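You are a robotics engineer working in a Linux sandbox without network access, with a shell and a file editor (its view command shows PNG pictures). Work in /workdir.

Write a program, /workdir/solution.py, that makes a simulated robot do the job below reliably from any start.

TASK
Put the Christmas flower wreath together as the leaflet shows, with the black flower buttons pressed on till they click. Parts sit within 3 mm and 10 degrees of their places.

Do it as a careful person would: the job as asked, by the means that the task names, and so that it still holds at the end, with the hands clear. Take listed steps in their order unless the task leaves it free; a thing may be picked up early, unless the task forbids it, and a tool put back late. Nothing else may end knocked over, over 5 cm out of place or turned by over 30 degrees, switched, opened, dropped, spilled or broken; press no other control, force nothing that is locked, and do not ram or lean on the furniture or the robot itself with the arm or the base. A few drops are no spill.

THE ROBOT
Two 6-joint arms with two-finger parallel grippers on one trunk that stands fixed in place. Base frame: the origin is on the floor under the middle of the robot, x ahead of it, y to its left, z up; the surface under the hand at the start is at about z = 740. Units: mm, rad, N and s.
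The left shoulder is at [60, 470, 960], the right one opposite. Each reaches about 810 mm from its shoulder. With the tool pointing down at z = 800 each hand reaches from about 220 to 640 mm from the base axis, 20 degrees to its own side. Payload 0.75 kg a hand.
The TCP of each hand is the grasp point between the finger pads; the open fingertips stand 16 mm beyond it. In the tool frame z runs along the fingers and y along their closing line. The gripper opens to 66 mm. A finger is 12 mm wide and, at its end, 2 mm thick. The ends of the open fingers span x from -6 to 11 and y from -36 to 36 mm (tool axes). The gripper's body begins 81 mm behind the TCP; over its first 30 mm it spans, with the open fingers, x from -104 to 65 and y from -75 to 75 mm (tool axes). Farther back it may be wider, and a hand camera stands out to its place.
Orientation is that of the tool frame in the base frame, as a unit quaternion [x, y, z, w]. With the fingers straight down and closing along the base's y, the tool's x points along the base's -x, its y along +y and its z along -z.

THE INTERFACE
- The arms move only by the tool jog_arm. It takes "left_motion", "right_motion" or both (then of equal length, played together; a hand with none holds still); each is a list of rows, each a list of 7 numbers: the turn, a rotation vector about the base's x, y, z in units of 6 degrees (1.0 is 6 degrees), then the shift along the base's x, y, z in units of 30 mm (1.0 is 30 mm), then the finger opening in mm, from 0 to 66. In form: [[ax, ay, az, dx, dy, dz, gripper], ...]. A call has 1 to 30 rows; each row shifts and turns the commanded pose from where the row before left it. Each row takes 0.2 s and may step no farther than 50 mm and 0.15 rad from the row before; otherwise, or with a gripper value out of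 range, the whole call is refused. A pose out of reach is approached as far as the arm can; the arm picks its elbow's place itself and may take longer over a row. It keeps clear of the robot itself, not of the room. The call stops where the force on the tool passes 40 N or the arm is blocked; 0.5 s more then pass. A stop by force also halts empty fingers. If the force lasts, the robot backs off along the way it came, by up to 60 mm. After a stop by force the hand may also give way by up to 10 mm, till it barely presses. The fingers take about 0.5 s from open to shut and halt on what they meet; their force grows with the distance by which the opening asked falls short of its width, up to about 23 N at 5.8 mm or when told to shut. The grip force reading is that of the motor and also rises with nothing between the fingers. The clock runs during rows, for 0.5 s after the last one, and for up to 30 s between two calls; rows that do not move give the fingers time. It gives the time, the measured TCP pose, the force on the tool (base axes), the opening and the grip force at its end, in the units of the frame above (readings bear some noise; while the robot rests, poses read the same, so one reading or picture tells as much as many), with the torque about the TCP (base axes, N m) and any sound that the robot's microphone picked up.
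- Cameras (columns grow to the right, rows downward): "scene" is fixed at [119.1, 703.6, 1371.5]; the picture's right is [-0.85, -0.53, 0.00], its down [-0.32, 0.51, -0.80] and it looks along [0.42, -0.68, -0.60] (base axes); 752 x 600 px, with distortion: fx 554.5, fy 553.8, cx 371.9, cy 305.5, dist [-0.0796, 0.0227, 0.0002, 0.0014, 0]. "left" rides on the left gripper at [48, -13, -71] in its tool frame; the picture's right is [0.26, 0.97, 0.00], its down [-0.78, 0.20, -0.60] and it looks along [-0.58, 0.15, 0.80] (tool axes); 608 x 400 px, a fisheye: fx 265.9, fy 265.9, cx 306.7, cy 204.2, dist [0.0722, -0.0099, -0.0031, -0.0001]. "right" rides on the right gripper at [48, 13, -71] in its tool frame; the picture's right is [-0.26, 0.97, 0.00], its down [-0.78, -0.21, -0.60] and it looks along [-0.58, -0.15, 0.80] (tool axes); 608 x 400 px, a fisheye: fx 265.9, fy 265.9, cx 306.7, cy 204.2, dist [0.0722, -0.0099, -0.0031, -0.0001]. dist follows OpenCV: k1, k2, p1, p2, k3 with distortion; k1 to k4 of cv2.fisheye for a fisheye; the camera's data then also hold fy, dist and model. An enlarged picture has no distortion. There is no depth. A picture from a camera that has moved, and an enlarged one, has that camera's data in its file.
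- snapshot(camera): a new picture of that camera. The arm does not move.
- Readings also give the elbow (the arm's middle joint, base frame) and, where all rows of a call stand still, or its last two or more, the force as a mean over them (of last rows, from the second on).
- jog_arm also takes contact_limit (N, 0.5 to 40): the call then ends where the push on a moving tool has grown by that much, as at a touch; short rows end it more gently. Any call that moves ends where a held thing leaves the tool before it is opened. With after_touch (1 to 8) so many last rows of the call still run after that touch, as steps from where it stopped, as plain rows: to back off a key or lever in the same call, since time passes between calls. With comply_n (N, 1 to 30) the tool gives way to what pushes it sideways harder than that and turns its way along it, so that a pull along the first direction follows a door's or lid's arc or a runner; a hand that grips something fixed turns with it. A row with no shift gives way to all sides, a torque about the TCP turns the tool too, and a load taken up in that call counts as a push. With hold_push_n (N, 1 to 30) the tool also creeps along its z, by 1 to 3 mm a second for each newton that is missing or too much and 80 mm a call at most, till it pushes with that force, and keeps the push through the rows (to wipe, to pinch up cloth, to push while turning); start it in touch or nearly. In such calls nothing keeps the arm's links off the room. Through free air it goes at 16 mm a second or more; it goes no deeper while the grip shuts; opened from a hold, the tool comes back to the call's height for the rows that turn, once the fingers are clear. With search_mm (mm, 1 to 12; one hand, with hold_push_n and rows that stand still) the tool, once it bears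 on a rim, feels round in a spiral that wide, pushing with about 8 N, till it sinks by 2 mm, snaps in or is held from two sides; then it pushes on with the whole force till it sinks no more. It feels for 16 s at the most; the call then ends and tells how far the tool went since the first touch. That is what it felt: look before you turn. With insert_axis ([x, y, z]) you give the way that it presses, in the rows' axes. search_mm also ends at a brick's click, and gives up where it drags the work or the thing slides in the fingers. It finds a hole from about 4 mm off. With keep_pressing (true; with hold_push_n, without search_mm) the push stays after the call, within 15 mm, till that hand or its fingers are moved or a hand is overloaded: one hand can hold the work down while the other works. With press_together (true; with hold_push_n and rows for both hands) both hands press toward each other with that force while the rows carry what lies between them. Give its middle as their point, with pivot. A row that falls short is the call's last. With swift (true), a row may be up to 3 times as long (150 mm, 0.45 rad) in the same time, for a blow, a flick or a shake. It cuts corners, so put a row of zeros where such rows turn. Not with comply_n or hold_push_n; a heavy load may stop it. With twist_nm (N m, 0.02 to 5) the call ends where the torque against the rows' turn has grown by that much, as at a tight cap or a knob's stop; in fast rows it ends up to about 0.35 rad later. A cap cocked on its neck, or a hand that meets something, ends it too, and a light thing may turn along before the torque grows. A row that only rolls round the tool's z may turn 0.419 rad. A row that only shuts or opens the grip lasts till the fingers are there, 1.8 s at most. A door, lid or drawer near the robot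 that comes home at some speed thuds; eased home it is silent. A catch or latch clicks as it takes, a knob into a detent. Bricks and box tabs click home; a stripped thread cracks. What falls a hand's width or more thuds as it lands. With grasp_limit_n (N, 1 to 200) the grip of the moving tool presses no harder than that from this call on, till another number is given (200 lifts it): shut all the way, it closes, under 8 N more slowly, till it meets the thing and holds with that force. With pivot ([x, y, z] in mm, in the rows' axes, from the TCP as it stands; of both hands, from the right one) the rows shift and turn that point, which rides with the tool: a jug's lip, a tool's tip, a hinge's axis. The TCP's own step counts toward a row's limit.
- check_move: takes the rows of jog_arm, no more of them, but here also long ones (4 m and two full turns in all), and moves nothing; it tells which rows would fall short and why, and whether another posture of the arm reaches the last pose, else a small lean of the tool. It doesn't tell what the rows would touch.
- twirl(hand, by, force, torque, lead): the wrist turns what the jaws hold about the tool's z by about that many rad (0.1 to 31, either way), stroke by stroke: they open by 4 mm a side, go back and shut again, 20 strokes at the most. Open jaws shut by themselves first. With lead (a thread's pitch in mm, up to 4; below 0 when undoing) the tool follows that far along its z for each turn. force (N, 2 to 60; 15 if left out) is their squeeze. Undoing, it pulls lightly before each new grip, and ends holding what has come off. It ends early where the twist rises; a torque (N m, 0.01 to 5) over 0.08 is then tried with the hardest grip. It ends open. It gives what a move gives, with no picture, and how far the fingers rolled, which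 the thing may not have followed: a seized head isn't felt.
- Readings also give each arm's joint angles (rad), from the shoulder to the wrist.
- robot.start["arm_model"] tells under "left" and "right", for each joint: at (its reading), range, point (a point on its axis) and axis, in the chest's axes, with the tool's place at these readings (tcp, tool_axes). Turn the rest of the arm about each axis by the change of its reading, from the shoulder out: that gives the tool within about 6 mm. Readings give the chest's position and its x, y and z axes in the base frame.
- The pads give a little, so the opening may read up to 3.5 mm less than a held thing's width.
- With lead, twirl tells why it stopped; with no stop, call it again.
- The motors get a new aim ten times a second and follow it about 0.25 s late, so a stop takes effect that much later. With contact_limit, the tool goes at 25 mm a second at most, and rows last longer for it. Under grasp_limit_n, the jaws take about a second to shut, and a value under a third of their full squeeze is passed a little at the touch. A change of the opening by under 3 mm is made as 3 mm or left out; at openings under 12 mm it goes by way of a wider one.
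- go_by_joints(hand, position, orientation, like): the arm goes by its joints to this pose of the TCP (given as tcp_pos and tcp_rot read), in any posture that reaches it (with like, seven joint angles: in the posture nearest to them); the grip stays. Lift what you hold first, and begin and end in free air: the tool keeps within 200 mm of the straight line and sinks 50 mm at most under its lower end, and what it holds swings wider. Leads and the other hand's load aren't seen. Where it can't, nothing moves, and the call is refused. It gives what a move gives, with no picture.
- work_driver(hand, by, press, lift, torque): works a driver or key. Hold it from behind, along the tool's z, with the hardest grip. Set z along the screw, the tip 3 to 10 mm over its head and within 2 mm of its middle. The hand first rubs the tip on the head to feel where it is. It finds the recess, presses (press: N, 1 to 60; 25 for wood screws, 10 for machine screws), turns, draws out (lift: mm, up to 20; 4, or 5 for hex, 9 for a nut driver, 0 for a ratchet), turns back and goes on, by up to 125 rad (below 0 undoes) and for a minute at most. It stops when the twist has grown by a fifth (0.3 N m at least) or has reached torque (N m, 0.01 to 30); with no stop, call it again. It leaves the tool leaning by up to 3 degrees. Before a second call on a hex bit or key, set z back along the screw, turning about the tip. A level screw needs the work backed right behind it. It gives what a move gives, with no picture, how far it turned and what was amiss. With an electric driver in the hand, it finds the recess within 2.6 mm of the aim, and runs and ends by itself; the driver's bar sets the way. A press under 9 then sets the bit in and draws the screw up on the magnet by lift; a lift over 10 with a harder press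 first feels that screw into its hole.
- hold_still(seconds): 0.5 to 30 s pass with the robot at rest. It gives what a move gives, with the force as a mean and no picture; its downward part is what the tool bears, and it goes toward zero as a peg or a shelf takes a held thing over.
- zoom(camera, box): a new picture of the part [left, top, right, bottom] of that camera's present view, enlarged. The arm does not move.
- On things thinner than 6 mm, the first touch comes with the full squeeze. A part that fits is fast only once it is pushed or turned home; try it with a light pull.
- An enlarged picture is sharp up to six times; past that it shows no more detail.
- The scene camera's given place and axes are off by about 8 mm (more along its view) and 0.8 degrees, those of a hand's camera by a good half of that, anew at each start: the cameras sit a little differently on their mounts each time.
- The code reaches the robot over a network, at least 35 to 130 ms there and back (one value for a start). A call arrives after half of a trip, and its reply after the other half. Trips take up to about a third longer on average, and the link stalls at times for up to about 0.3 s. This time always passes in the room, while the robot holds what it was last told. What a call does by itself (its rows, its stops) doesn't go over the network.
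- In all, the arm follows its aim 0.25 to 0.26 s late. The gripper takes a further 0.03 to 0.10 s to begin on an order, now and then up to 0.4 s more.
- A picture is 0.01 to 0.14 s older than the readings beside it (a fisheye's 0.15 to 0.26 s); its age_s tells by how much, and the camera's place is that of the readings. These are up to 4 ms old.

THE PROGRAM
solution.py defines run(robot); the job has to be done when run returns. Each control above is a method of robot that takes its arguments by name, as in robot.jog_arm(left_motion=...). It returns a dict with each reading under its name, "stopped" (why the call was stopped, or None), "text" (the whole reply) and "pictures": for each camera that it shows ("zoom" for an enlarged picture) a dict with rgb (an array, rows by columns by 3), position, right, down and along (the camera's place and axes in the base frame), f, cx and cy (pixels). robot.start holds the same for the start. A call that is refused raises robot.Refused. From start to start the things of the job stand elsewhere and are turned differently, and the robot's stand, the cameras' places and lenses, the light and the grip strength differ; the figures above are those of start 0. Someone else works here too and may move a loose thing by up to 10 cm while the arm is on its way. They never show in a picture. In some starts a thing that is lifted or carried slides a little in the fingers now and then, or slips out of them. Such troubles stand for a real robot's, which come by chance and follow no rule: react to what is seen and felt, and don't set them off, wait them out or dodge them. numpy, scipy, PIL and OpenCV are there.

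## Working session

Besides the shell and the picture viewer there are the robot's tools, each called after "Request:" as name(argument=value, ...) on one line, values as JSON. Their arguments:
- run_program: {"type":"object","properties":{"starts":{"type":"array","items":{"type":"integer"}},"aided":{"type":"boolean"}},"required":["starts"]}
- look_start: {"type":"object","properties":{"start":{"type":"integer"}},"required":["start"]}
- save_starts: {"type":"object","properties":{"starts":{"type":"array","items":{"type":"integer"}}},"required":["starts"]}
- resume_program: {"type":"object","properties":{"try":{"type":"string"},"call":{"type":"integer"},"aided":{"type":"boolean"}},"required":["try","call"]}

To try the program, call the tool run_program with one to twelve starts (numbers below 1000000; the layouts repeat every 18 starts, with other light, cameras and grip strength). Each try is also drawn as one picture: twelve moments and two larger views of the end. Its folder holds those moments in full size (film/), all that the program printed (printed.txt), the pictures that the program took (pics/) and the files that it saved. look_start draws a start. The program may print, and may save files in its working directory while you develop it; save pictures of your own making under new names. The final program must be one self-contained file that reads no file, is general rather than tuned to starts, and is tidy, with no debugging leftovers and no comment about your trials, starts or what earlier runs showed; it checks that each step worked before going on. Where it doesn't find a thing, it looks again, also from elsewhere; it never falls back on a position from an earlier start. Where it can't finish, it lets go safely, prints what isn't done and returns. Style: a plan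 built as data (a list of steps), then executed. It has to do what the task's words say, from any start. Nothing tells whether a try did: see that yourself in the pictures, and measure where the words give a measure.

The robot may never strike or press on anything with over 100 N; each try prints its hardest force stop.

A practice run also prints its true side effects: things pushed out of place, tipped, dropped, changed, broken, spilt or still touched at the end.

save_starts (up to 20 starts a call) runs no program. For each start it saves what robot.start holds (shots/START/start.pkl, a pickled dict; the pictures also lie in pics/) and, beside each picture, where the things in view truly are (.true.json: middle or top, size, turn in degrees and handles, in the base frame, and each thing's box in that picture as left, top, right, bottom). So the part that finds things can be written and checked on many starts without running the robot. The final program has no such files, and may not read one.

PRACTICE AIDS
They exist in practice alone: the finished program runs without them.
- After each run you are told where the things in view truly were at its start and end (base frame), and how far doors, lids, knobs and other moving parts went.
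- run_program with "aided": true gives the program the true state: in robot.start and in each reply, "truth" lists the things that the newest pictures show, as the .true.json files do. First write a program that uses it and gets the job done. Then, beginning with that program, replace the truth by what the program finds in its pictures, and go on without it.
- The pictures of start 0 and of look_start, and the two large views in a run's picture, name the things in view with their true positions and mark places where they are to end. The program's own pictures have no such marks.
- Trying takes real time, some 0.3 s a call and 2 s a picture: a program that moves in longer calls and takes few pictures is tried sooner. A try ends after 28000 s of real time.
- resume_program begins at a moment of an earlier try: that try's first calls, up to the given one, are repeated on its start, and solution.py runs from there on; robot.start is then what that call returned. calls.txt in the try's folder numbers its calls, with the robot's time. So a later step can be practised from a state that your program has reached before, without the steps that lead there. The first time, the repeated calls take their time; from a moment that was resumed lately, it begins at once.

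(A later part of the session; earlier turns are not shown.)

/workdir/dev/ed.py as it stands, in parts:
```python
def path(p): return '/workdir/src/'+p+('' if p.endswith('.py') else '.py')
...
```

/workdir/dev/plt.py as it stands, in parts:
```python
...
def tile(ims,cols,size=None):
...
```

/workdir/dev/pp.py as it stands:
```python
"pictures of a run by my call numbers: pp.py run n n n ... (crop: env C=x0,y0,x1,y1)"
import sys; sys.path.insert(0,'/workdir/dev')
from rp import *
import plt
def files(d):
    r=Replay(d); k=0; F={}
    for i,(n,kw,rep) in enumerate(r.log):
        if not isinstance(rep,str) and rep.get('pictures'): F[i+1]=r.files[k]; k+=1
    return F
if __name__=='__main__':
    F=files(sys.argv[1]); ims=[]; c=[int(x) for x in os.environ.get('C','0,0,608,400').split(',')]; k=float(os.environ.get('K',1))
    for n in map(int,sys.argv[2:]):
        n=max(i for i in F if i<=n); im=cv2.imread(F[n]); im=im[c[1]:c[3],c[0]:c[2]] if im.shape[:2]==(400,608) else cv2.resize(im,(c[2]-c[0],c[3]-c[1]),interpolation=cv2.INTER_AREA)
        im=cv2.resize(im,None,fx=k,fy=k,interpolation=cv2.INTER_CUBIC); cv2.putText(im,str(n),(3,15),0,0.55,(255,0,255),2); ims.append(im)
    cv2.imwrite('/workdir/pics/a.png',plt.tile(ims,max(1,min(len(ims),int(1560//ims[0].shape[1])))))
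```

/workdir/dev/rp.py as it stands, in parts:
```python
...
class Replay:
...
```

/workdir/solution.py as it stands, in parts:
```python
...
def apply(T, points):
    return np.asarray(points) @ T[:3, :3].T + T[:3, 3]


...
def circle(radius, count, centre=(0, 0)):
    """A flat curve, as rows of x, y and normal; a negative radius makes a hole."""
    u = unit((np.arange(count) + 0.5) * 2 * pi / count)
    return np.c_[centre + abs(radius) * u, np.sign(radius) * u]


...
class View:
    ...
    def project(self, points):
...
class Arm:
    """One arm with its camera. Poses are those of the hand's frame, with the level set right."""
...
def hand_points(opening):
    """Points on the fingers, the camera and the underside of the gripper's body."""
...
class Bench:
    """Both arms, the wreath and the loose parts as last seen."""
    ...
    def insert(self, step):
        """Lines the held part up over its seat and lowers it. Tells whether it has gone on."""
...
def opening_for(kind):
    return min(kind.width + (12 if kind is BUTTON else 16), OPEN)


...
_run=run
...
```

View /workdir/pics/a.png

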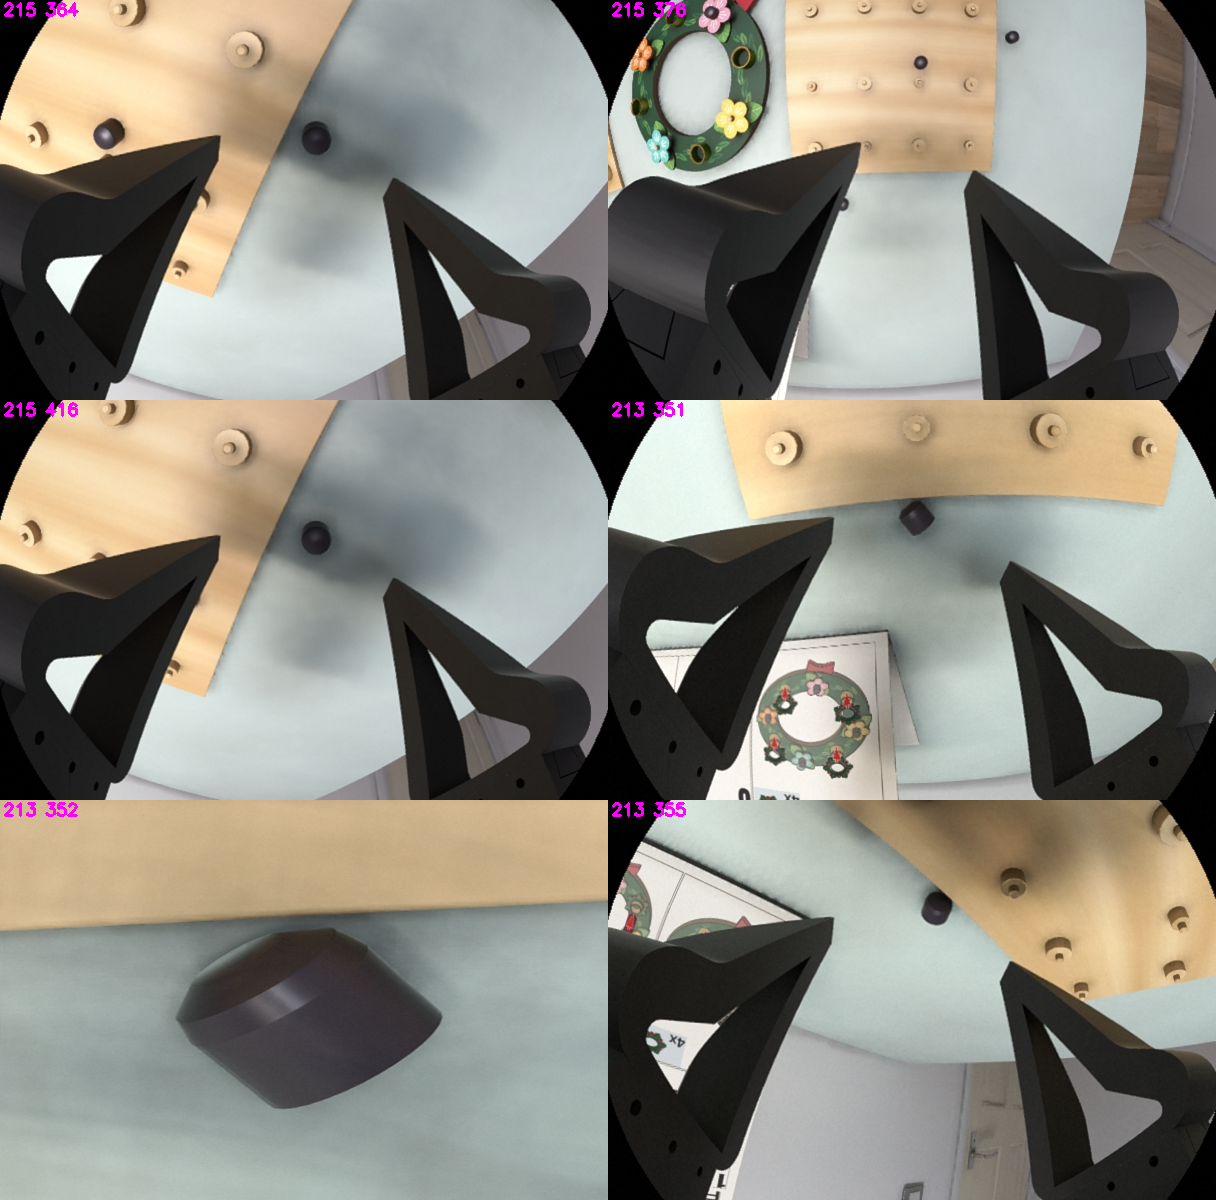

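```bash
cd /workdir && cat dev/t6.py | head -40; cat > dev/t15.py <<'E'
import sys; sys.path.insert(0,'/workdir/dev')
from rp import *
import importlib.util, plt
def old(d):
    spec=importlib.util.spec_from_file_location('S',f'/workdir/runs/{d}/solution.py'); S=importlib.util.module_from_spec(spec); sys.modules['S']=S; spec.loader.exec_module(S); return S
d,stop=sys.argv[1],int(sys.argv[2])
S=old(d); keep={}
o=S.Bench.see_part
def see(self,part):
    keep['b']=self; o(self,part); keep['part']=part
S.Bench.see_part=see
ol=S.Arm.look
def look(self,at=None,radius=None):
    v=ol(self,at,radius)
    if at is None: keep['v']=v
    return v
S.Arm.look=look
ld=S.Arm.land
def land(self,goal,*a):
    keep['goal']=goal; return ld(self,goal,*a)
S.Arm.land=land
try: S._run(Replay(d,stop))
except End: pass
b,v,part=keep['b'],keep['v'],keep['part']
k=3; im=cv2.resize(v.rgb[:,:,::-1],None,fx=k,fy=k,interpolation=cv2.INTER_CUBIC)
for x,y,r,z in b.rubble:
    u=(v.project(np.array([x,y,z-5]))+.5)*k; cv2.circle(im,(int(u[0]),int(u[1])),2,(0,0,255),-1)
for p in S.apply(keep['goal'],S.hand_points(S.opening_for(part.kind))[:56:7]):
    u=(v.project(p)+.5)*k; cv2.circle(im,(int(u[0]),int(u[1])),3,(0,255,0),-1)
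u=(v.project(part.T[:3,3])*k).astype(int)
cv2.imwrite(f'/workdir/pics/r{d[-3:]}.png',im[max(0,u[1]-300):u[1]+300,max(0,u[0]-350):u[0]+350])
E
python3 dev/t15.py 036_start215 365 & python3 dev/t15.py 036_start213 356; wait; python3 -c "
import cv2,numpy as np
a,b=[cv2.resize(cv2.imread(f'pics/r{n}.png'),(700,600)) for n in (215,213)]; cv2.imwrite('pics/a.png',np.hstack([a,b]))"
```

```text
import sys; sys.path.insert(0,'/workdir/dev')
from rp import *
import plt, importlib.util
np.set_printoptions(suppress=True,precision=2,linewidth=170)
def old(d):
    sp=importlib.util.spec_from_file_location('old',f'/workdir/runs/{d}/solution.py'); m=importlib.util.module_from_spec(sp); sys.modules['old']=m; sp.loader.exec_module(m); m.dev_floor=lambda *a:None; return m
def play(S,d,stop):
    S.REC=S.Recorder(Replay(d,stop))
    try: S._run(S.REC)
    except End: passTraceback (most recent call last):
  File "/workdir/dev/t15.py", line 22, in <module>
    try: S._run(Replay(d,stop))
         ~~~~~~^^^^^^^^^^^^^^^^
  File "/workdir/runs/036_start215/solution.py", line 2055, in run
    bench.work_through(PLAN)
    ~~~~~~~~~~~~~~~~~~^^^^^^
  File "/workdir/runs/036_start215/solution.py", line 2002, in work_through
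    self.advance(todo)
    ~~~~~~~~~~~~^^^^^^
  File "/workdir/runs/036_start215/solution.py", line 1942, in advance
    step = self.next_seat([step for step in todo if any(p.side == self.arm.side for p in self.loose([step]))])
  File "/workdir/runs/036_start215/solution.py", line 1520, in next_seat
    self.bring_ring(steps)
    ~~~~~~~~~~~~~~~^^^^^^^
  File "/workdir/runs/036_start215/solution.py", line 1497, in bring_ring
    arm, floor = self.arm, self.survey_floor()
                           ~~~~~~~~~~~~~~~~~^^
  File "/workdir/runs/036_start215/solution.py", line 1449, in survey_floor
    dev_floor(floor,level)  #DEV
    ~~~~~~~~~^^^^^^^^^^^^^
  File "/workdir/runs/036_start215/solution.py", line 2107, in dev_floor
    cv2.circle(im,(180,180),61,(0,160,0)); cv2.imwrite(('/workdir/pics/' if ECHO else '')+'floor%03d.png'%REC.n,im[::-1])
                                                                                                          ^^^^^
AttributeError: 'NoneType' object has no attribute 'n'
Traceback (most recent call last):
  File "/workdir/dev/t15.py", line 22, in <module>
    try: S._run(Replay(d,stop))
         ~~~~~~^^^^^^^^^^^^^^^^
  File "/workdir/runs/036_start213/solution.py", line 2055, in run
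    bench.work_through(PLAN)
    ~~~~~~~~~~~~~~~~~~^^^^^^
  File "/workdir/runs/036_start213/solution.py", line 2002, in work_through
    self.advance(todo)
    ~~~~~~~~~~~~^^^^^^
  File "/workdir/runs/036_start213/solution.py", line 1942, in advance
    step = self.next_seat([step for step in todo if any(p.side == self.arm.side for p in self.loose([step]))])
  File "/workdir/runs/036_start213/solution.py", line 1520, in next_seat
    self.bring_ring(steps)
    ~~~~~~~~~~~~~~~^^^^^^^
  File "/workdir/runs/036_start213/solution.py", line 1497, in bring_ring
    arm, floor = self.arm, self.survey_floor()
                           ~~~~~~~~~~~~~~~~~^^
  File "/workdir/runs/036_start213/solution.py", line 1449, in survey_floor
    dev_floor(floor,level)  #DEV
    ~~~~~~~~~^^^^^^^^^^^^^
  File "/workdir/runs/036_start213/solution.py", line 2107, in dev_floor
    cv2.circle(im,(180,180),61,(0,160,0)); cv2.imwrite(('/workdir/pics/' if ECHO else '')+'floor%03d.png'%REC.n,im[::-1])
                                                                                                          ^^^^^
AttributeError: 'NoneType' object has no attribute 'n'
[ WARN:0@0.007] global loadsave.cpp:275 findDecoder imread_('pics/r215.png'): can't open/read file: check file path/integrity
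Traceback (most recent call last):
  File "<string>", line 3, in <module>
    a,b=[cv2.resize(cv2.imread(f'pics/r{n}.png'),(700,600)) for n in (215,213)]; cv2.imwrite('pics/a.png',np.hstack([a,b]))
         ~~~~~~~~~~^^^^^^^^^^^^^^^^^^^^^^^^^^^^^^^^^^^^^^^^
cv2.error: OpenCV(4.12.0) /io/opencv/modules/imgproc/src/resize.cpp:4208: error: (-215:Assertion failed) !ssize.empty() in function 'resize'
```

View /workdir/pics/a.png

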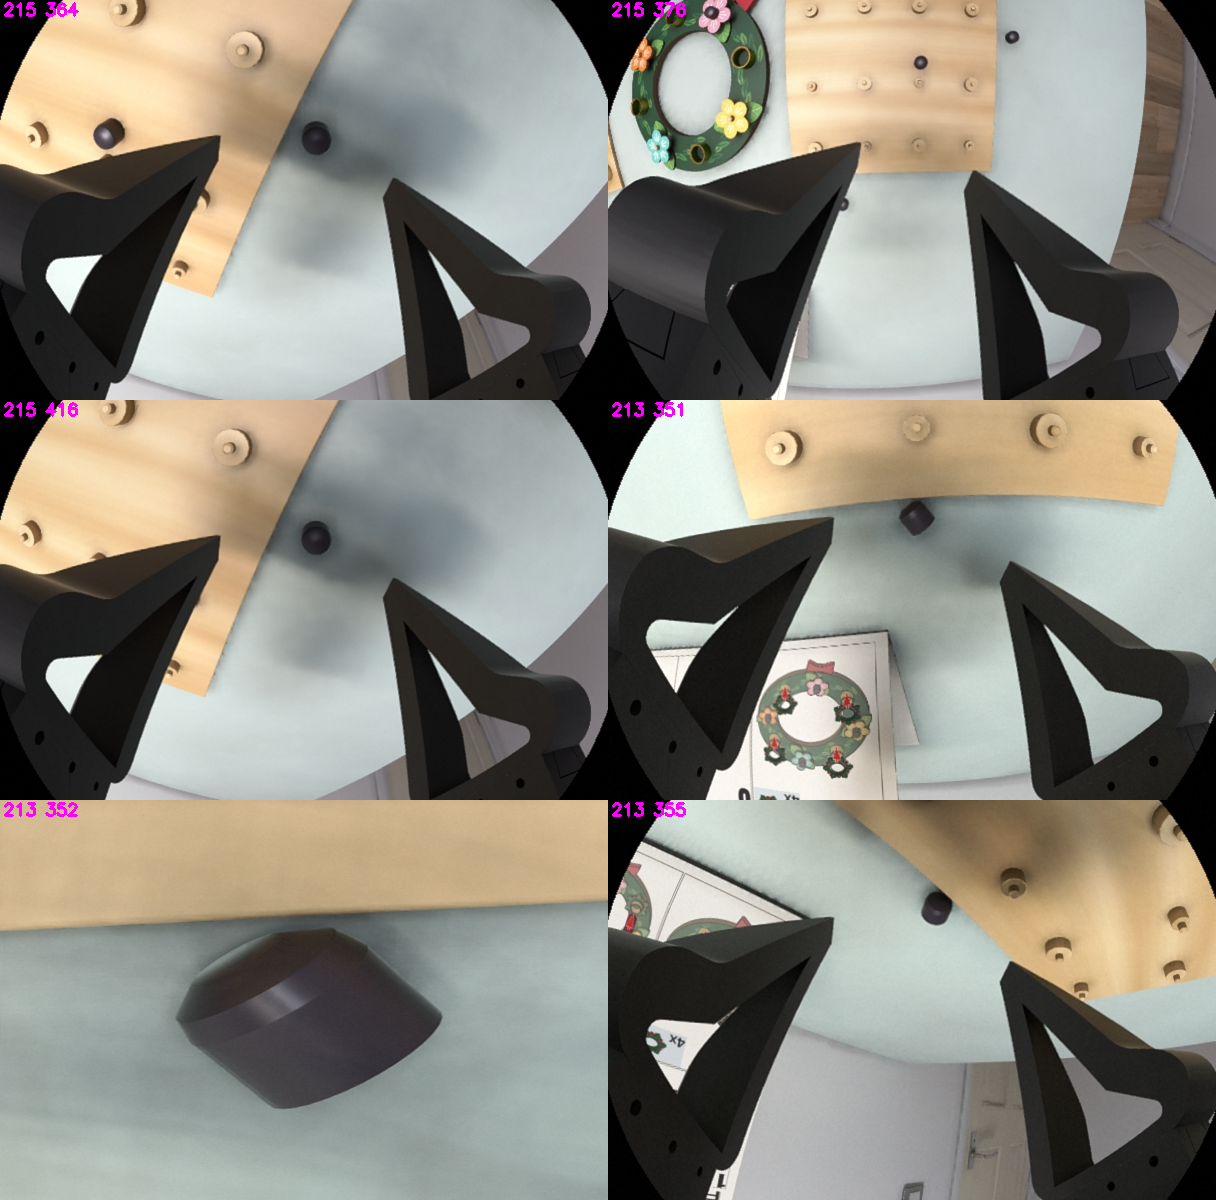

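```bash
cd /workdir && sed -i 's/^S=old(d); keep={}/S=old(d); S.dev_floor=lambda *a:None; keep={}/' dev/t15.py && (python3 dev/t15.py 036_start215 365 & python3 dev/t15.py 036_start213 356; wait) && python3 -c "
import cv2,numpy as np
a,b=[cv2.resize(cv2.imread(f'pics/r{n}.png'),(700,600)) for n in (215,213)]; cv2.imwrite('pics/b.png',np.hstack([a,b]))"
```

```text
(no output)
```

View /workdir/pics/b.png

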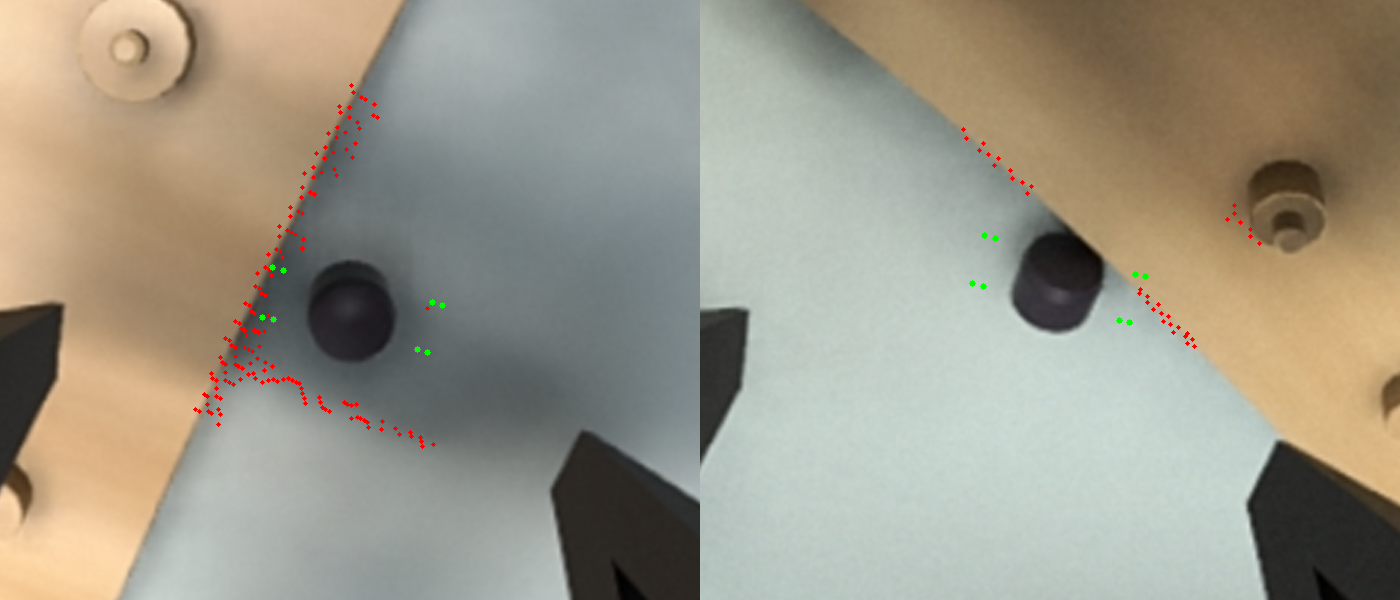

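```bash
cd /workdir && grep -E "plan|slid |band gap|twist|blind" runs/036_start215/notes.txt | cut -c1-150 | tail -42; python3 - <<'E'
import sys,glob; sys.path.insert(0,'dev')
from pp import *
ims=[cv2.resize(cv2.imread(f),(400,400)) for f in sorted(glob.glob('runs/036_start215/floor*.png'))]
F=files('036_start215'); n=max(F)
top=plt.tile(ims,3)
a=cv2.resize(cv2.imread(F[n]),(600,395)); b=cv2.imread('runs/036_start215/film/10_1108s.png'); b=cv2.resize(b[150:,250:],(600,395))
row=np.hstack([a,b]); row=cv2.resize(row,(top.shape[1],395))
cv2.imwrite('pics/a.png',np.vstack([top,row]))
E
```

```text
[295 430] plan -21.67 1 7 0 inf None 0
[458 671] twist -0.95 0.29 [0.41 3.1  1.54 1.29]
[458 671] blind [184.06  88.7 ]
[461 675] plan -19.11 0 7 2534 -15.87 left [-2.77 17.67  1.05]
[466 685] band gap 51.30
[467 687] slid [366.27  96.17 753.84   0.19   0.04 167.22] [367.88  96.01 167.8 ] 51.30
[469 689] slid [ 365.69   89.58  754.24   -0.06   -0.01 -172.7 ] [ 365.52   90.54 -172.2 ] 51.30
[471 692] slid [ 362.43   84.14  754.42    0.16   -0.07 -152.96] [ 363.16   85.06 -152.2 ] 51.30
[475 695] plan -22.25 1 7 0 inf None 0
[548 803] twist 0.00 -3.99 [2.57 5.84 4.15 0.65]
[548 803] plan -33.46 0 7 1700 -29.31 right [59.04 35.36 -2.09]
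[554 816] band gap 51.70
[555 818] slid [363.13  62.46 754.16   0.02  -0.12 177.14] [360.23  64.17 177.29] 50.20
[557 821] slid [350.92  55.3  753.93  -0.1   -0.09 154.46] [351.79  53.3  153.29] 50.20
[559 823] slid [346.35  39.78 754.17  -0.29  -0.09 129.67] [343.36  42.42 129.29] 50.20
[561 826] slid [339.7   27.53 754.67  -0.61   0.03 105.17] [334.92  31.55 105.29] 50.20
[565 829] plan -39.25 1 7 141 -34.05 right [ 0.   -0.   -0.79]
[570 838] band gap 51.30
[571 840] slid [341.22  35.33 754.83   0.21   0.32  83.62] [344.21  33.19  82.28] 51.30
[573 843] slid [343.61  34.38 754.72  -0.03  -0.17  61.13] [344.21  33.19  59.78] 51.30
[577 846] plan -46.38 2 7 28 -42.40 right [-39.55   5.96  -0.79]
[582 855] band gap 51.30
[583 857] slid [327.82  25.76 754.72   0.12  -0.02  40.49] [331.3   23.15  39.31] 50.90
[585 859] slid [318.71   7.2  754.44   0.29   0.1   17.09] [319.33   7.12  16.81] 50.90
[589 862] plan -37.43 1 7 346 -34.07 right [20.05 10.48  0.52]
[594 870] band gap 51.30
[595 871] slid [323.07  15.42 753.48  -0.01   0.38  32.48] [324.72  15.56  32.38] 51.30
[597 873] slid [334.18  22.22 753.49  -0.3    0.12  47.01] [332.73  23.56  47.38] 51.30
[601 876] plan -40.75 2 7 0 inf None 0
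[659 958] twist -3.99 -0.11 [1.37 2.82 2.64 0.63]
[659 958] plan -17.69 0 7 588 -13.76 right [23.51  9.33 -1.31]
[664 967] band gap 51.70
[665 968] slid [333.76  30.44 754.19  -0.04  -0.12  29.15] [333.72  30.96  28.76] 51.30
[667 970] slid [334.84  37.04 752.65  -0.11   0.19  10.43] [335.97  36.88  10.01] 51.30
[669 972] slid [334.67  44.78 753.2   -0.03   0.15  -7.67] [338.22  42.79  -8.74] 51.30
[671 974] slid [340.57  48.83 753.01   0.    -0.02 -26.38] [340.47  48.7  -27.49] 51.30
[675 977] plan -21.64 1 7 0 inf None 0
[717 1038] twist -4.11 0.05 [1.97 3.16 2.73 0.88]
[717 1038] plan -69.16 2 7 170 -65.07 right [  1.41 -43.06   0.  ]
[722 1048] band gap 51.70
[723 1050] slid [321.98  11.66 754.     0.06  -0.13 -25.38] [321.28  10.57 -25.68] 50.90
[727 1054] plan -72.75 4 7 0 inf None 0
```

View /workdir/pics/a.png

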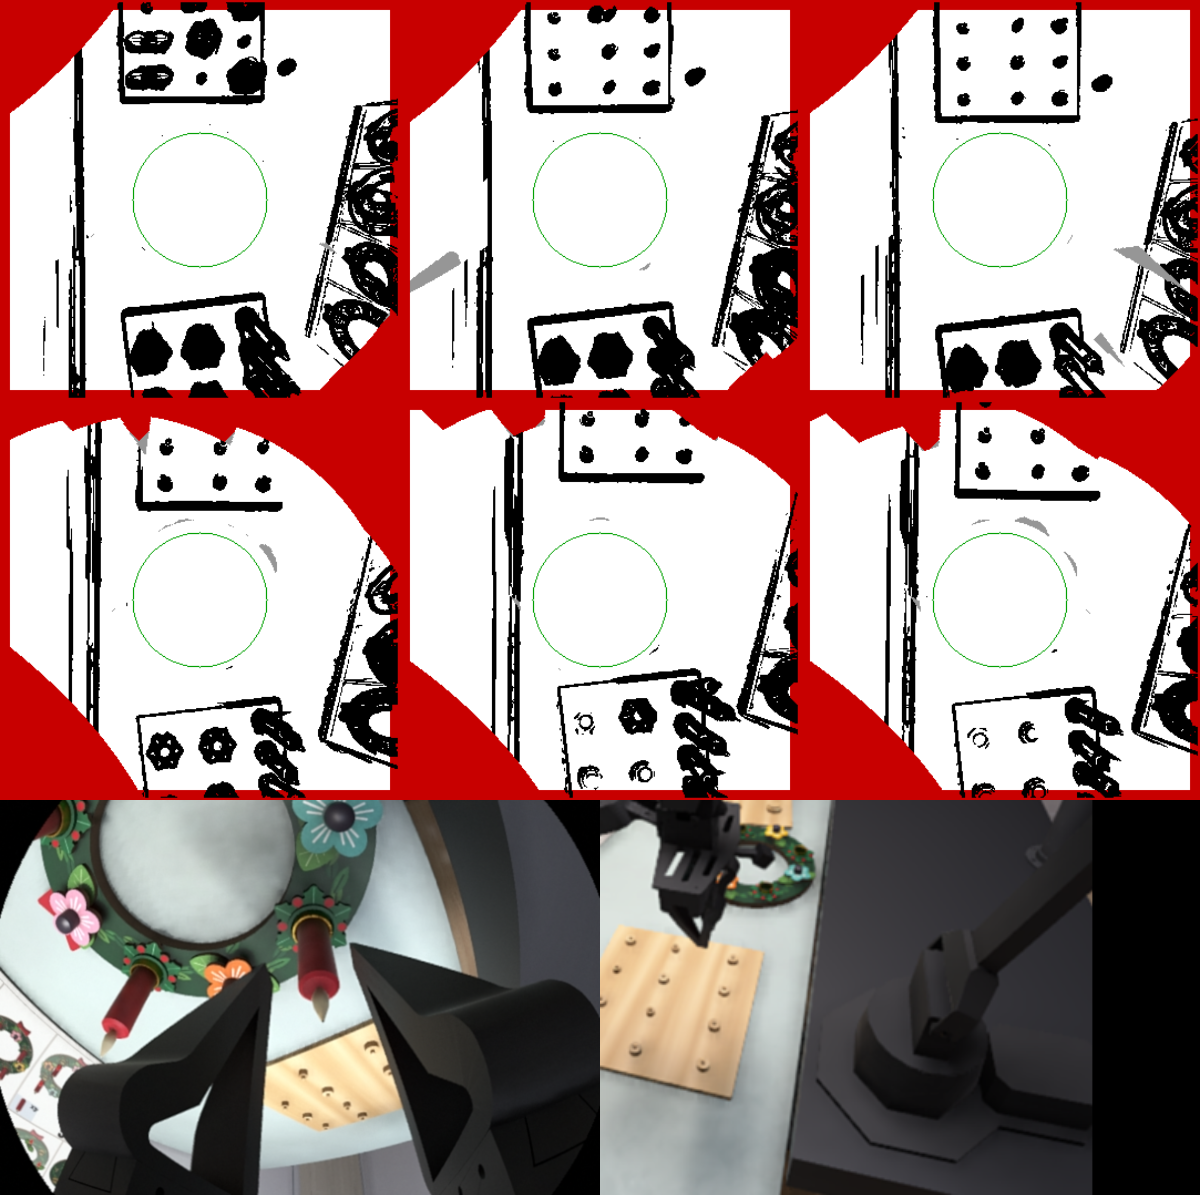

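```bash
cd /workdir && rng(){ awk -F'[][ ]' -v a=$2 -v b=$3 '$2>=a && $2<=b' runs/036_start$1/notes.txt | grep -vE "colour|^\[[0-9 ]*\] ring|sink|ways" | cut -c1-150; }; echo 200; rng 200 745 813 | grep -v land | head -60; echo 204; rng 204 930 989 | grep -v land | head -50
```

```text
200
[748 1131] held [-0.88 -0.28  2.25 -0.25 22.13 -0.1 ] 0.73 gap 47.40
[748 1131] misfit [ 0.72  0.4  18.88] [ 0.15 -0.    0.07]
[752 1135] held [-0.96 -0.3   2.3  -0.28 22.24 -0.16] 0.67 gap 47.40
[752 1135] misfit [0.51 0.27 4.84] [ 0.31 -0.26 -0.11]
[756 1139] held [-0.95 -0.25  2.25 -0.18 22.36 -0.12] 0.74 gap 47.40
[762 1152] held [-0.9  -0.23  2.26 -0.23 22.14 -0.06] 0.71 gap 47.70
[762 1152] misfit [ 0.3   1.54 20.12] [0.22 0.02 0.47]
[768 1166] held [-0.89 -0.21  2.26 -0.18 22.16 -0.05] 0.75 gap 47.70
[768 1166] misfit [ 1.23  0.04 19.77] [ 0.06 -0.63  0.06]
[774 1179] held [-0.86 -0.24  2.27 -0.21 22.07 -0.08] 0.70 gap 47.70
[774 1179] misfit [ 0.11 -0.6  19.04] [-0.29  0.1  -0.18]
[779 1184] held [-0.9  -0.25  2.3  -0.3  22.09 -0.09] 0.67 gap 47.70
[779 1184] misfit [0.5  0.21 4.78] [-0.07 -0.23 -0.36]
[783 1189] held [-0.87 -0.26  2.18 -0.16 22.29 -0.2 ] 0.75 gap 47.70
[789 1202] held [-0.83 -0.24  2.21 -0.27 22.07 -0.12] 0.74 gap 47.70
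[789 1202] misfit [ 0.75 -0.67 19.88] [-0.08 -0.37  0.3 ]
[792 1207] held [-0.81 -0.24  2.2  -0.25 22.   -0.11] 0.72 gap 47.70
[792 1207] misfit [-0.48  0.53 18.74] [ 0.15  0.19 -0.08]
[796 1212] held [-0.87 -0.24  2.29 -0.31 22.03 -0.09] 0.67 gap 47.40
[796 1212] misfit [0.33 0.55 4.84] [ 0.26 -0.15 -0.05]
[800 1216] held [-0.85 -0.23  2.18 -0.24 22.17 -0.11] 0.77 gap 47.70
[803 1222] held [-0.81 -0.22  2.2  -0.21 21.98 -0.07] 0.75 gap 47.70
[803 1222] misfit [ 0.11  1.2  20.17] [ 0.11 -0.57 -0.01]
[807 1230] held [-0.76 -0.24  2.15 -0.26 21.9  -0.08] 0.72 gap 47.70
[807 1230] misfit [ 0.72  0.4  19.22] [ 0.01 -0.13  0.06]
[812 1236] held [-0.85 -0.28  2.29 -0.42 21.96 -0.11] 0.65 gap 47.40
[812 1236] misfit [0.39 0.48 4.76] [-0.08 -0.33 -0.27]
[813 1237] TROUBLE the collar does not go on
204
[930 1364] slid? 0.57 0.65
[930 1364] held [-19.86   1.27 -44.64   0.96  20.69 -29.13] 0.65 gap 19.60
[932 1367] slid? 0.56 0.68
[932 1367] held [-10.71  -1.97 -45.68  -1.69  12.86 -29.11] 0.68 gap 19.60
[932 1367] misfit [ 9.04 -3.17 21.69] [ 4.03 -7.24 -0.43]
[936 1375] held [-10.87  -1.98 -45.81  -1.69  13.06 -29.12] 0.67 gap 19.60
[936 1375] misfit [-0.83 -1.14 18.91] [-0.03  0.14  0.16]
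[938 1378] held [-11.02  -1.94 -45.76  -1.67  13.19 -29.14] 0.67 gap 19.60
[938 1378] misfit [-0.2   0.24 20.7 ] [0.05 0.35 0.14]
[940 1379] held [-11.94  -1.92 -45.16  -1.66  13.94 -28.98] 0.69 gap 19.60
[940 1379] misfit [ 2.59  0.07 17.47] [0.1  0.18 0.28]
[944 1383] slid? 0.60 0.69
[944 1383] held [-17.7   -1.64 -44.24  -1.27  18.85 -28.94] 0.69 gap 19.60
[949 1394] held [-17.51  -1.78 -44.44  -1.37  18.8  -28.48] 0.70 gap 19.60
[949 1394] misfit [-0.16  0.45 20.65] [-0.01 -0.12  0.66]
[951 1396] held [-16.8   -1.38 -44.81  -1.07  18.38 -28.41] 0.67 gap 19.60
[951 1396] misfit [ 2.48  1.07 16.71] [ 0.89 -0.54  0.83]
[955 1400] held [-17.17  -1.72 -44.75  -1.3   18.68 -28.54] 0.63 gap 19.60
[958 1405] held [-17.39  -1.79 -44.37  -1.42  18.64 -28.8 ] 0.69 gap 19.60
[958 1405] misfit [-0.89 -0.72 20.76] [-0.26 -0.14 -0.25]
[960 1408] held [-17.65  -1.75 -44.43  -1.36  18.94 -28.37] 0.72 gap 19.60
[960 1408] misfit [-0.14  0.67 20.39] [-0.07  0.26  0.63]
[962 1410] held [-16.89  -1.38 -44.88  -1.06  18.54 -28.39] 0.69 gap 19.60
[962 1410] misfit [ 2.53  1.08 16.49] [ 0.73 -0.06  0.65]
[966 1413] held [-17.61  -1.77 -44.48  -1.36  18.96 -28.51] 0.70 gap 19.60
[970 1421] held [-17.8   -1.72 -44.4   -1.34  19.09 -28.74] 0.71 gap 19.60
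[970 1421] misfit [-0.25  0.09 19.8 ] [ 0.1  -0.01 -0.4 ]
[972 1423] held [-17.22  -1.32 -44.6   -1.06  18.71 -28.61] 0.62 gap 19.60
[972 1423] misfit [ 2.56  0.58 16.52] [ 1.06 -0.47 -0.2 ]
[976 1426] held [-18.07  -1.65 -44.81  -1.22  19.58 -28.5 ] 0.65 gap 19.60
[978 1429] held [-17.88  -1.75 -44.42  -1.36  19.21 -28.47] 0.71 gap 19.60
[978 1429] misfit [-0.47  0.01 20.87] [ 0.12 -0.36  0.24]
[980 1431] held [-17.09  -1.31 -44.72  -1.05  18.7  -28.25] 0.65 gap 19.60
[980 1431] misfit [ 3.07  0.71 16.52] [ 1.14 -0.8   0.67]
[984 1435] held [-17.56  -1.7  -44.65  -1.33  19.1  -28.18] 0.61 gap 19.60
[986 1438] held [-17.81  -1.76 -44.29  -1.41  19.09 -28.17] 0.68 gap 19.60
[986 1438] misfit [-0.67  0.07 20.68] [ 0.11 -0.19  0.1 ]
[988 1440] held [-16.92  -1.23 -44.82  -0.97  18.86 -28.01] 0.74 gap 19.60
[988 1440] misfit [ 3.19  0.44 16.29] [ 1.15 -0.53  0.53]
[989 1441] TROUBLE the candle does not go on
```

```bash
cd /workdir && rng(){ awk -F'[][ ]' -v a=$2 -v b=$3 '$2>=a && $2<=b' runs/036_start$1/notes.txt | grep -vE "colour|^\[[0-9 ]*\] ring|sink|ways" | cut -c1-150; }; echo 211; rng 211 845 892 | grep -v land | head -40; echo 212; rng 212 400 462 | grep -v land | head -40; echo 199; rng 199 524 570 | grep -v land | head -40
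```

```text
211
[846 1261] held [-20.73  -0.6  -42.47  -0.48  21.54 -74.32] 0.65 gap 19.40
[846 1261] misfit [-0.04  0.04 20.09] [ 0.13 -0.01 -0.1 ]
[851 1267] held [-20.34   0.3  -42.82   0.14  21.44 -74.28] 0.61 gap 19.40
[851 1267] misfit [0.26 1.37 0.68] [ 0.58 -0.5   0.24]
[854 1271] CHECK candle [-0.73 -0.08  0.04  0.23  0.3  -0.18] 0.45 58
[857 1275] REVIEW
[857 1275] CHECK candle [ 0.71  0.91 -1.13 -0.07  0.01  0.02] 0.63 68
[857 1275] CHECK candle [ 0.38  1.02 -0.56  0.39  0.41  0.16] 0.60 58
[857 1275] CHECK candle [-0.09 -1.13 -0.39 -0.32 -0.59  0.02] 0.71 30
[857 1275] CHECK candle [ 1.09 -1.18 -0.84 -0.31 -0.19 -0.1 ] 0.79 103
[860 1278] CHECK candle [-0.58 -0.02  3.34  0.26 -0.04  0.13] 0.74 69
[863 1281] CHECK candle [-1.65 -0.94  2.19 -0.05  1.18  0.05] 0.49 57
[866 1284] CHECK candle [-1.12  0.38  4.87  0.41  0.07 -0.08] 0.92 84
[866 1284] TROUBLE the candle does not sit in its place
[874 1295] found candle None [ 326.56 -124.26  747.5    -0.1    -0.02   -0.07] 0.62
[874 1295] found candle None [289.08   9.34 747.52  -0.01  -0.49   0.01] 0.70
[877 1298] found candle None [461.61 -88.39 751.48  -0.03   0.13  -0.06] 0.62
[877 1298] found candle None [423.38  50.5  744.85  -0.01  -0.22   0.02] 0.62
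[880 1302] found candle None [428.65  50.67 746.28   0.06  -0.18   0.11] 0.61
[880 1302] found candle None [468.4  -88.56 746.12  -0.7   -0.33  -0.21] 0.66
[883 1305] REVIEW
[883 1305] CHECK candle [-0.08  0.86  0.12  0.32  0.1   0.1 ] 0.57 37
[883 1305] CHECK candle [ 1.36 -0.23 -1.7   0.06  0.38 -0.03] 0.65 84
[883 1305] CHECK collar [ 0.37 -0.1  -0.45 -0.26  0.21  0.04] 0.41 62
[883 1305] CHECK candle [ 1.04 -1.2  -0.44 -0.43 -0.49 -0.1 ] 0.74 97
[883 1305] STEP candle None [ 68.94 -68.94   0.     0.     0.   -45.  ] 435.63
[883 1305] pose cost 3.24 None
[886 1310] found candle None [ 329.3  -123.73  750.26    0.49    0.11   -0.05] 0.67
[886 1310] see [ 329.26 -123.23  750.51    1.01    0.16   -0.07] 0.67 [0.26 1.3  0.91 0.02 0.   0.12]
[886 1310] pose cost 3.23 None
[888 1312] slid? 0.58 0.61
[888 1312] at grip [-0.11 -2.56  2.43] [ 1.44  0.31 -0.16] 0.58
[890 1315] slid? 0.57 0.60
[890 1315] at grip [ 0.07  0.34 -0.78] [ 0.84 -0.15 -0.  ] 0.57
[891 1317] gap 19.80
212
[402 572] STEP button None [ 0.  97.5 16.   0.   0.  90. ] 530.22
[402 572] pose cost 0.04 None
[405 576] found button None [423.04 263.53 743.25   0.02   0.08   0.08] 0.98
[406 576] see [421.84 263.73 748.09  -0.02  -0.92  -3.58] 0.82 [0.07 0.07 0.24 0.01 0.01 0.08]
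[406 576] pose cost 2.94 None
[409 582] found button None [423.61 265.1  739.28   0.2   -0.11  -0.54] 0.93
[410 582] see [421.48 263.18 748.09   0.46  -0.41   0.74] 0.76 [0.06 0.09 0.28 0.01 0.01 0.09]
[410 582] pose cost 9.16 None
[413 587] found button None [422.67 263.82 743.18  -0.01   0.02  -0.31] 0.87
[414 587] see [421.63 263.61 747.88   0.34  -0.62  -0.6 ] 0.76 [0.07 0.07 0.28 0.01 0.   0.08]
[414 587] pose cost 9.15 None
[416 592] at grip [ 0.84  0.08 -1.01] [ 0.56 -1.24  0.64] 0.74
[417 593] gap 14.40
[422 598] held [ 0.71  0.54 -5.01  0.78 -0.93  0.12] 0.73 gap 14.40
[426 604] held [ 0.7   0.53 -4.96  0.8  -1.03 -0.5 ] 0.68 gap 14.40
[430 606] held [ 0.74  0.52 -5.05  0.79 -1.07 -0.41] 0.82 gap 14.40
[433 609] held [ 0.72  0.5  -5.04  0.68 -0.96 -1.  ] 0.68 gap 14.40
[437 612] held [ 0.71  0.52 -4.97  0.73 -1.04 -1.46] 0.82 gap 14.40
[440 616] held [ 0.69  0.5  -4.91  0.69 -1.06 -2.34] 0.66 gap 14.40
[444 618] held [ 0.74  0.49 -4.94  0.62 -1.22 -2.94] 0.70 gap 14.40
[447 621] held [ 0.68  0.44 -4.93  0.4  -1.07 -2.93] 0.62 gap 14.40
[451 624] held [ 0.72  0.5  -4.98  0.7  -1.17 -4.39] 0.78 gap 14.40
[454 627] held [ 0.67  0.46 -4.91  0.52 -1.1  -4.31] 0.67 gap 14.40
[458 630] held [ 0.7   0.52 -4.96  0.85 -1.15 -5.81] 0.85 gap 14.40
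[462 636] held [ 0.69  0.51 -4.96  0.74 -1.1  -6.38] 0.66 gap 14.40
[462 636] TROUBLE the button does not go on
199
[526 814] plan -22.05 1 7 0 inf None 0
[526 814] STEP button None [-97.5   0.   16.    0.    0.  180. ] 524.95
[526 814] pose cost 0.25 None
[529 821] TROUBLE the button is not where it was
[537 832] found button None [347.9  128.33 751.91   0.01  -0.05   0.41] 0.99
[540 836] found button None [484.86  98.19 751.43   0.04  -0.08  -0.06] 1.00
[543 841] REVIEW
[543 841] CHECK flower [-0.6  -0.05  0.75  0.06  0.05  0.06] 0.89 188
[546 846] found button None [348.25 129.37 752.     0.01  -0.06  -0.3 ] 0.99
[549 849] found button None [484.83  98.23 751.61   0.05   0.03  -0.07] 1.00
[552 853] found button None [488.63 110.93 751.99   0.09   0.11  -0.29] 1.00
[552 853] found button None [450.38 -30.11 752.68   0.06   0.04   0.13] 1.00
[555 857] found button None [352.98 146.15 749.2    0.07   0.03  -0.15] 0.99
[555 857] found button None [495.91 107.95 748.79  -0.04  -0.01  -0.1 ] 1.00
[555 857] found button None [261.2  213.13 736.56   0.1    0.3   -0.45] 0.99
[555 857] STEP button None [-97.5   0.   16.    0.    0.  180. ] 520.49
[555 857] pose cost 0.35 None
[558 861] found button None [265.47 216.01 736.66   0.07   0.06   0.31] 0.93
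[559 861] see [264.9  216.56 740.62  -0.18  -0.63  -0.82] 0.68 [0.1  0.07 0.31 0.01 0.01 0.09]
[559 861] pose cost 7.69 None
[562 869] found button None [265.23 216.13 736.56   0.02  -0.01  -0.21] 0.96
[563 869] see [265.81 216.57 739.62  -0.32   0.41  -7.29] 0.81 [0.07 0.07 0.3  0.01 0.01 0.08]
[563 869] pose cost 10.50 None
[566 875] TROUBLE the button is not where it was
```

```bash
cd /workdir && cat > dev/mp.py <<'E'
"mp.py batch start:n,n start:n ... -> pics/a.png"
import sys; sys.path.insert(0,'/workdir/dev')
from pp import *
ims=[]
for a in sys.argv[2:]:
    s,ns=a.split(':'); F=files(f'{sys.argv[1]}_start{s}')
    for n in map(int,ns.split(',')):
        n=max(i for i in F if i<=n); im=cv2.resize(cv2.imread(F[n]),(608,400),interpolation=cv2.INTER_AREA); cv2.putText(im,s+' '+str(n),(3,15),0,0.55,(255,0,255),2); ims.append(im)
cv2.imwrite('/workdir/pics/a.png',plt.tile(ims,2))
E
python3 dev/mp.py 036 200:748,752 204:970,972 212:425,429 199:529,566; grep -E "^\[(42[0-9]|43[0-9]) " runs/036_start212/notes.txt | grep ring | cut -c1-170
```

```text
[422 598] ring [395.67  92.58 753.73  -0.03   0.08 -62.34] q 0.65 65 marks 12 21 [0.24 0.29 0.37 0.54 0.72 0.33]
[426 604] ring [395.89  92.23 754.15  -0.12   0.01 -62.34] q 0.57 38 marks 0 5 [0.33 0.39 0.35 0.64 0.69 0.97]
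[426 604] ring [395.89  92.18 754.2   -0.08   0.04 -54.82] q 0.45 37 marks 2 16 [0.35 0.43 0.41 0.7  0.88 0.73]
[430 606] ring [395.64  91.86 754.59  -0.31  -0.23 -62.54] q 0.68 112 marks 47 74 [0.12 0.19 0.33 0.37 0.46 0.2 ]
[433 609] ring [395.77  92.14 754.02  -0.06  -0.08 -62.53] q 0.54 37 marks 0 6 [0.32 0.4  0.34 0.67 0.68 0.97]
[433 609] ring [395.89  92.13 753.93  -0.03  -0.01 -54.8 ] q 0.44 35 marks 2 16 [0.34 0.42 0.42 0.7  0.9  0.73]
[437 612] ring [395.21  92.78 753.84  -0.04  -0.14 -62.8 ] q 0.71 154 marks 73 120 [0.13 0.18 0.34 0.4  0.41 0.17]
```

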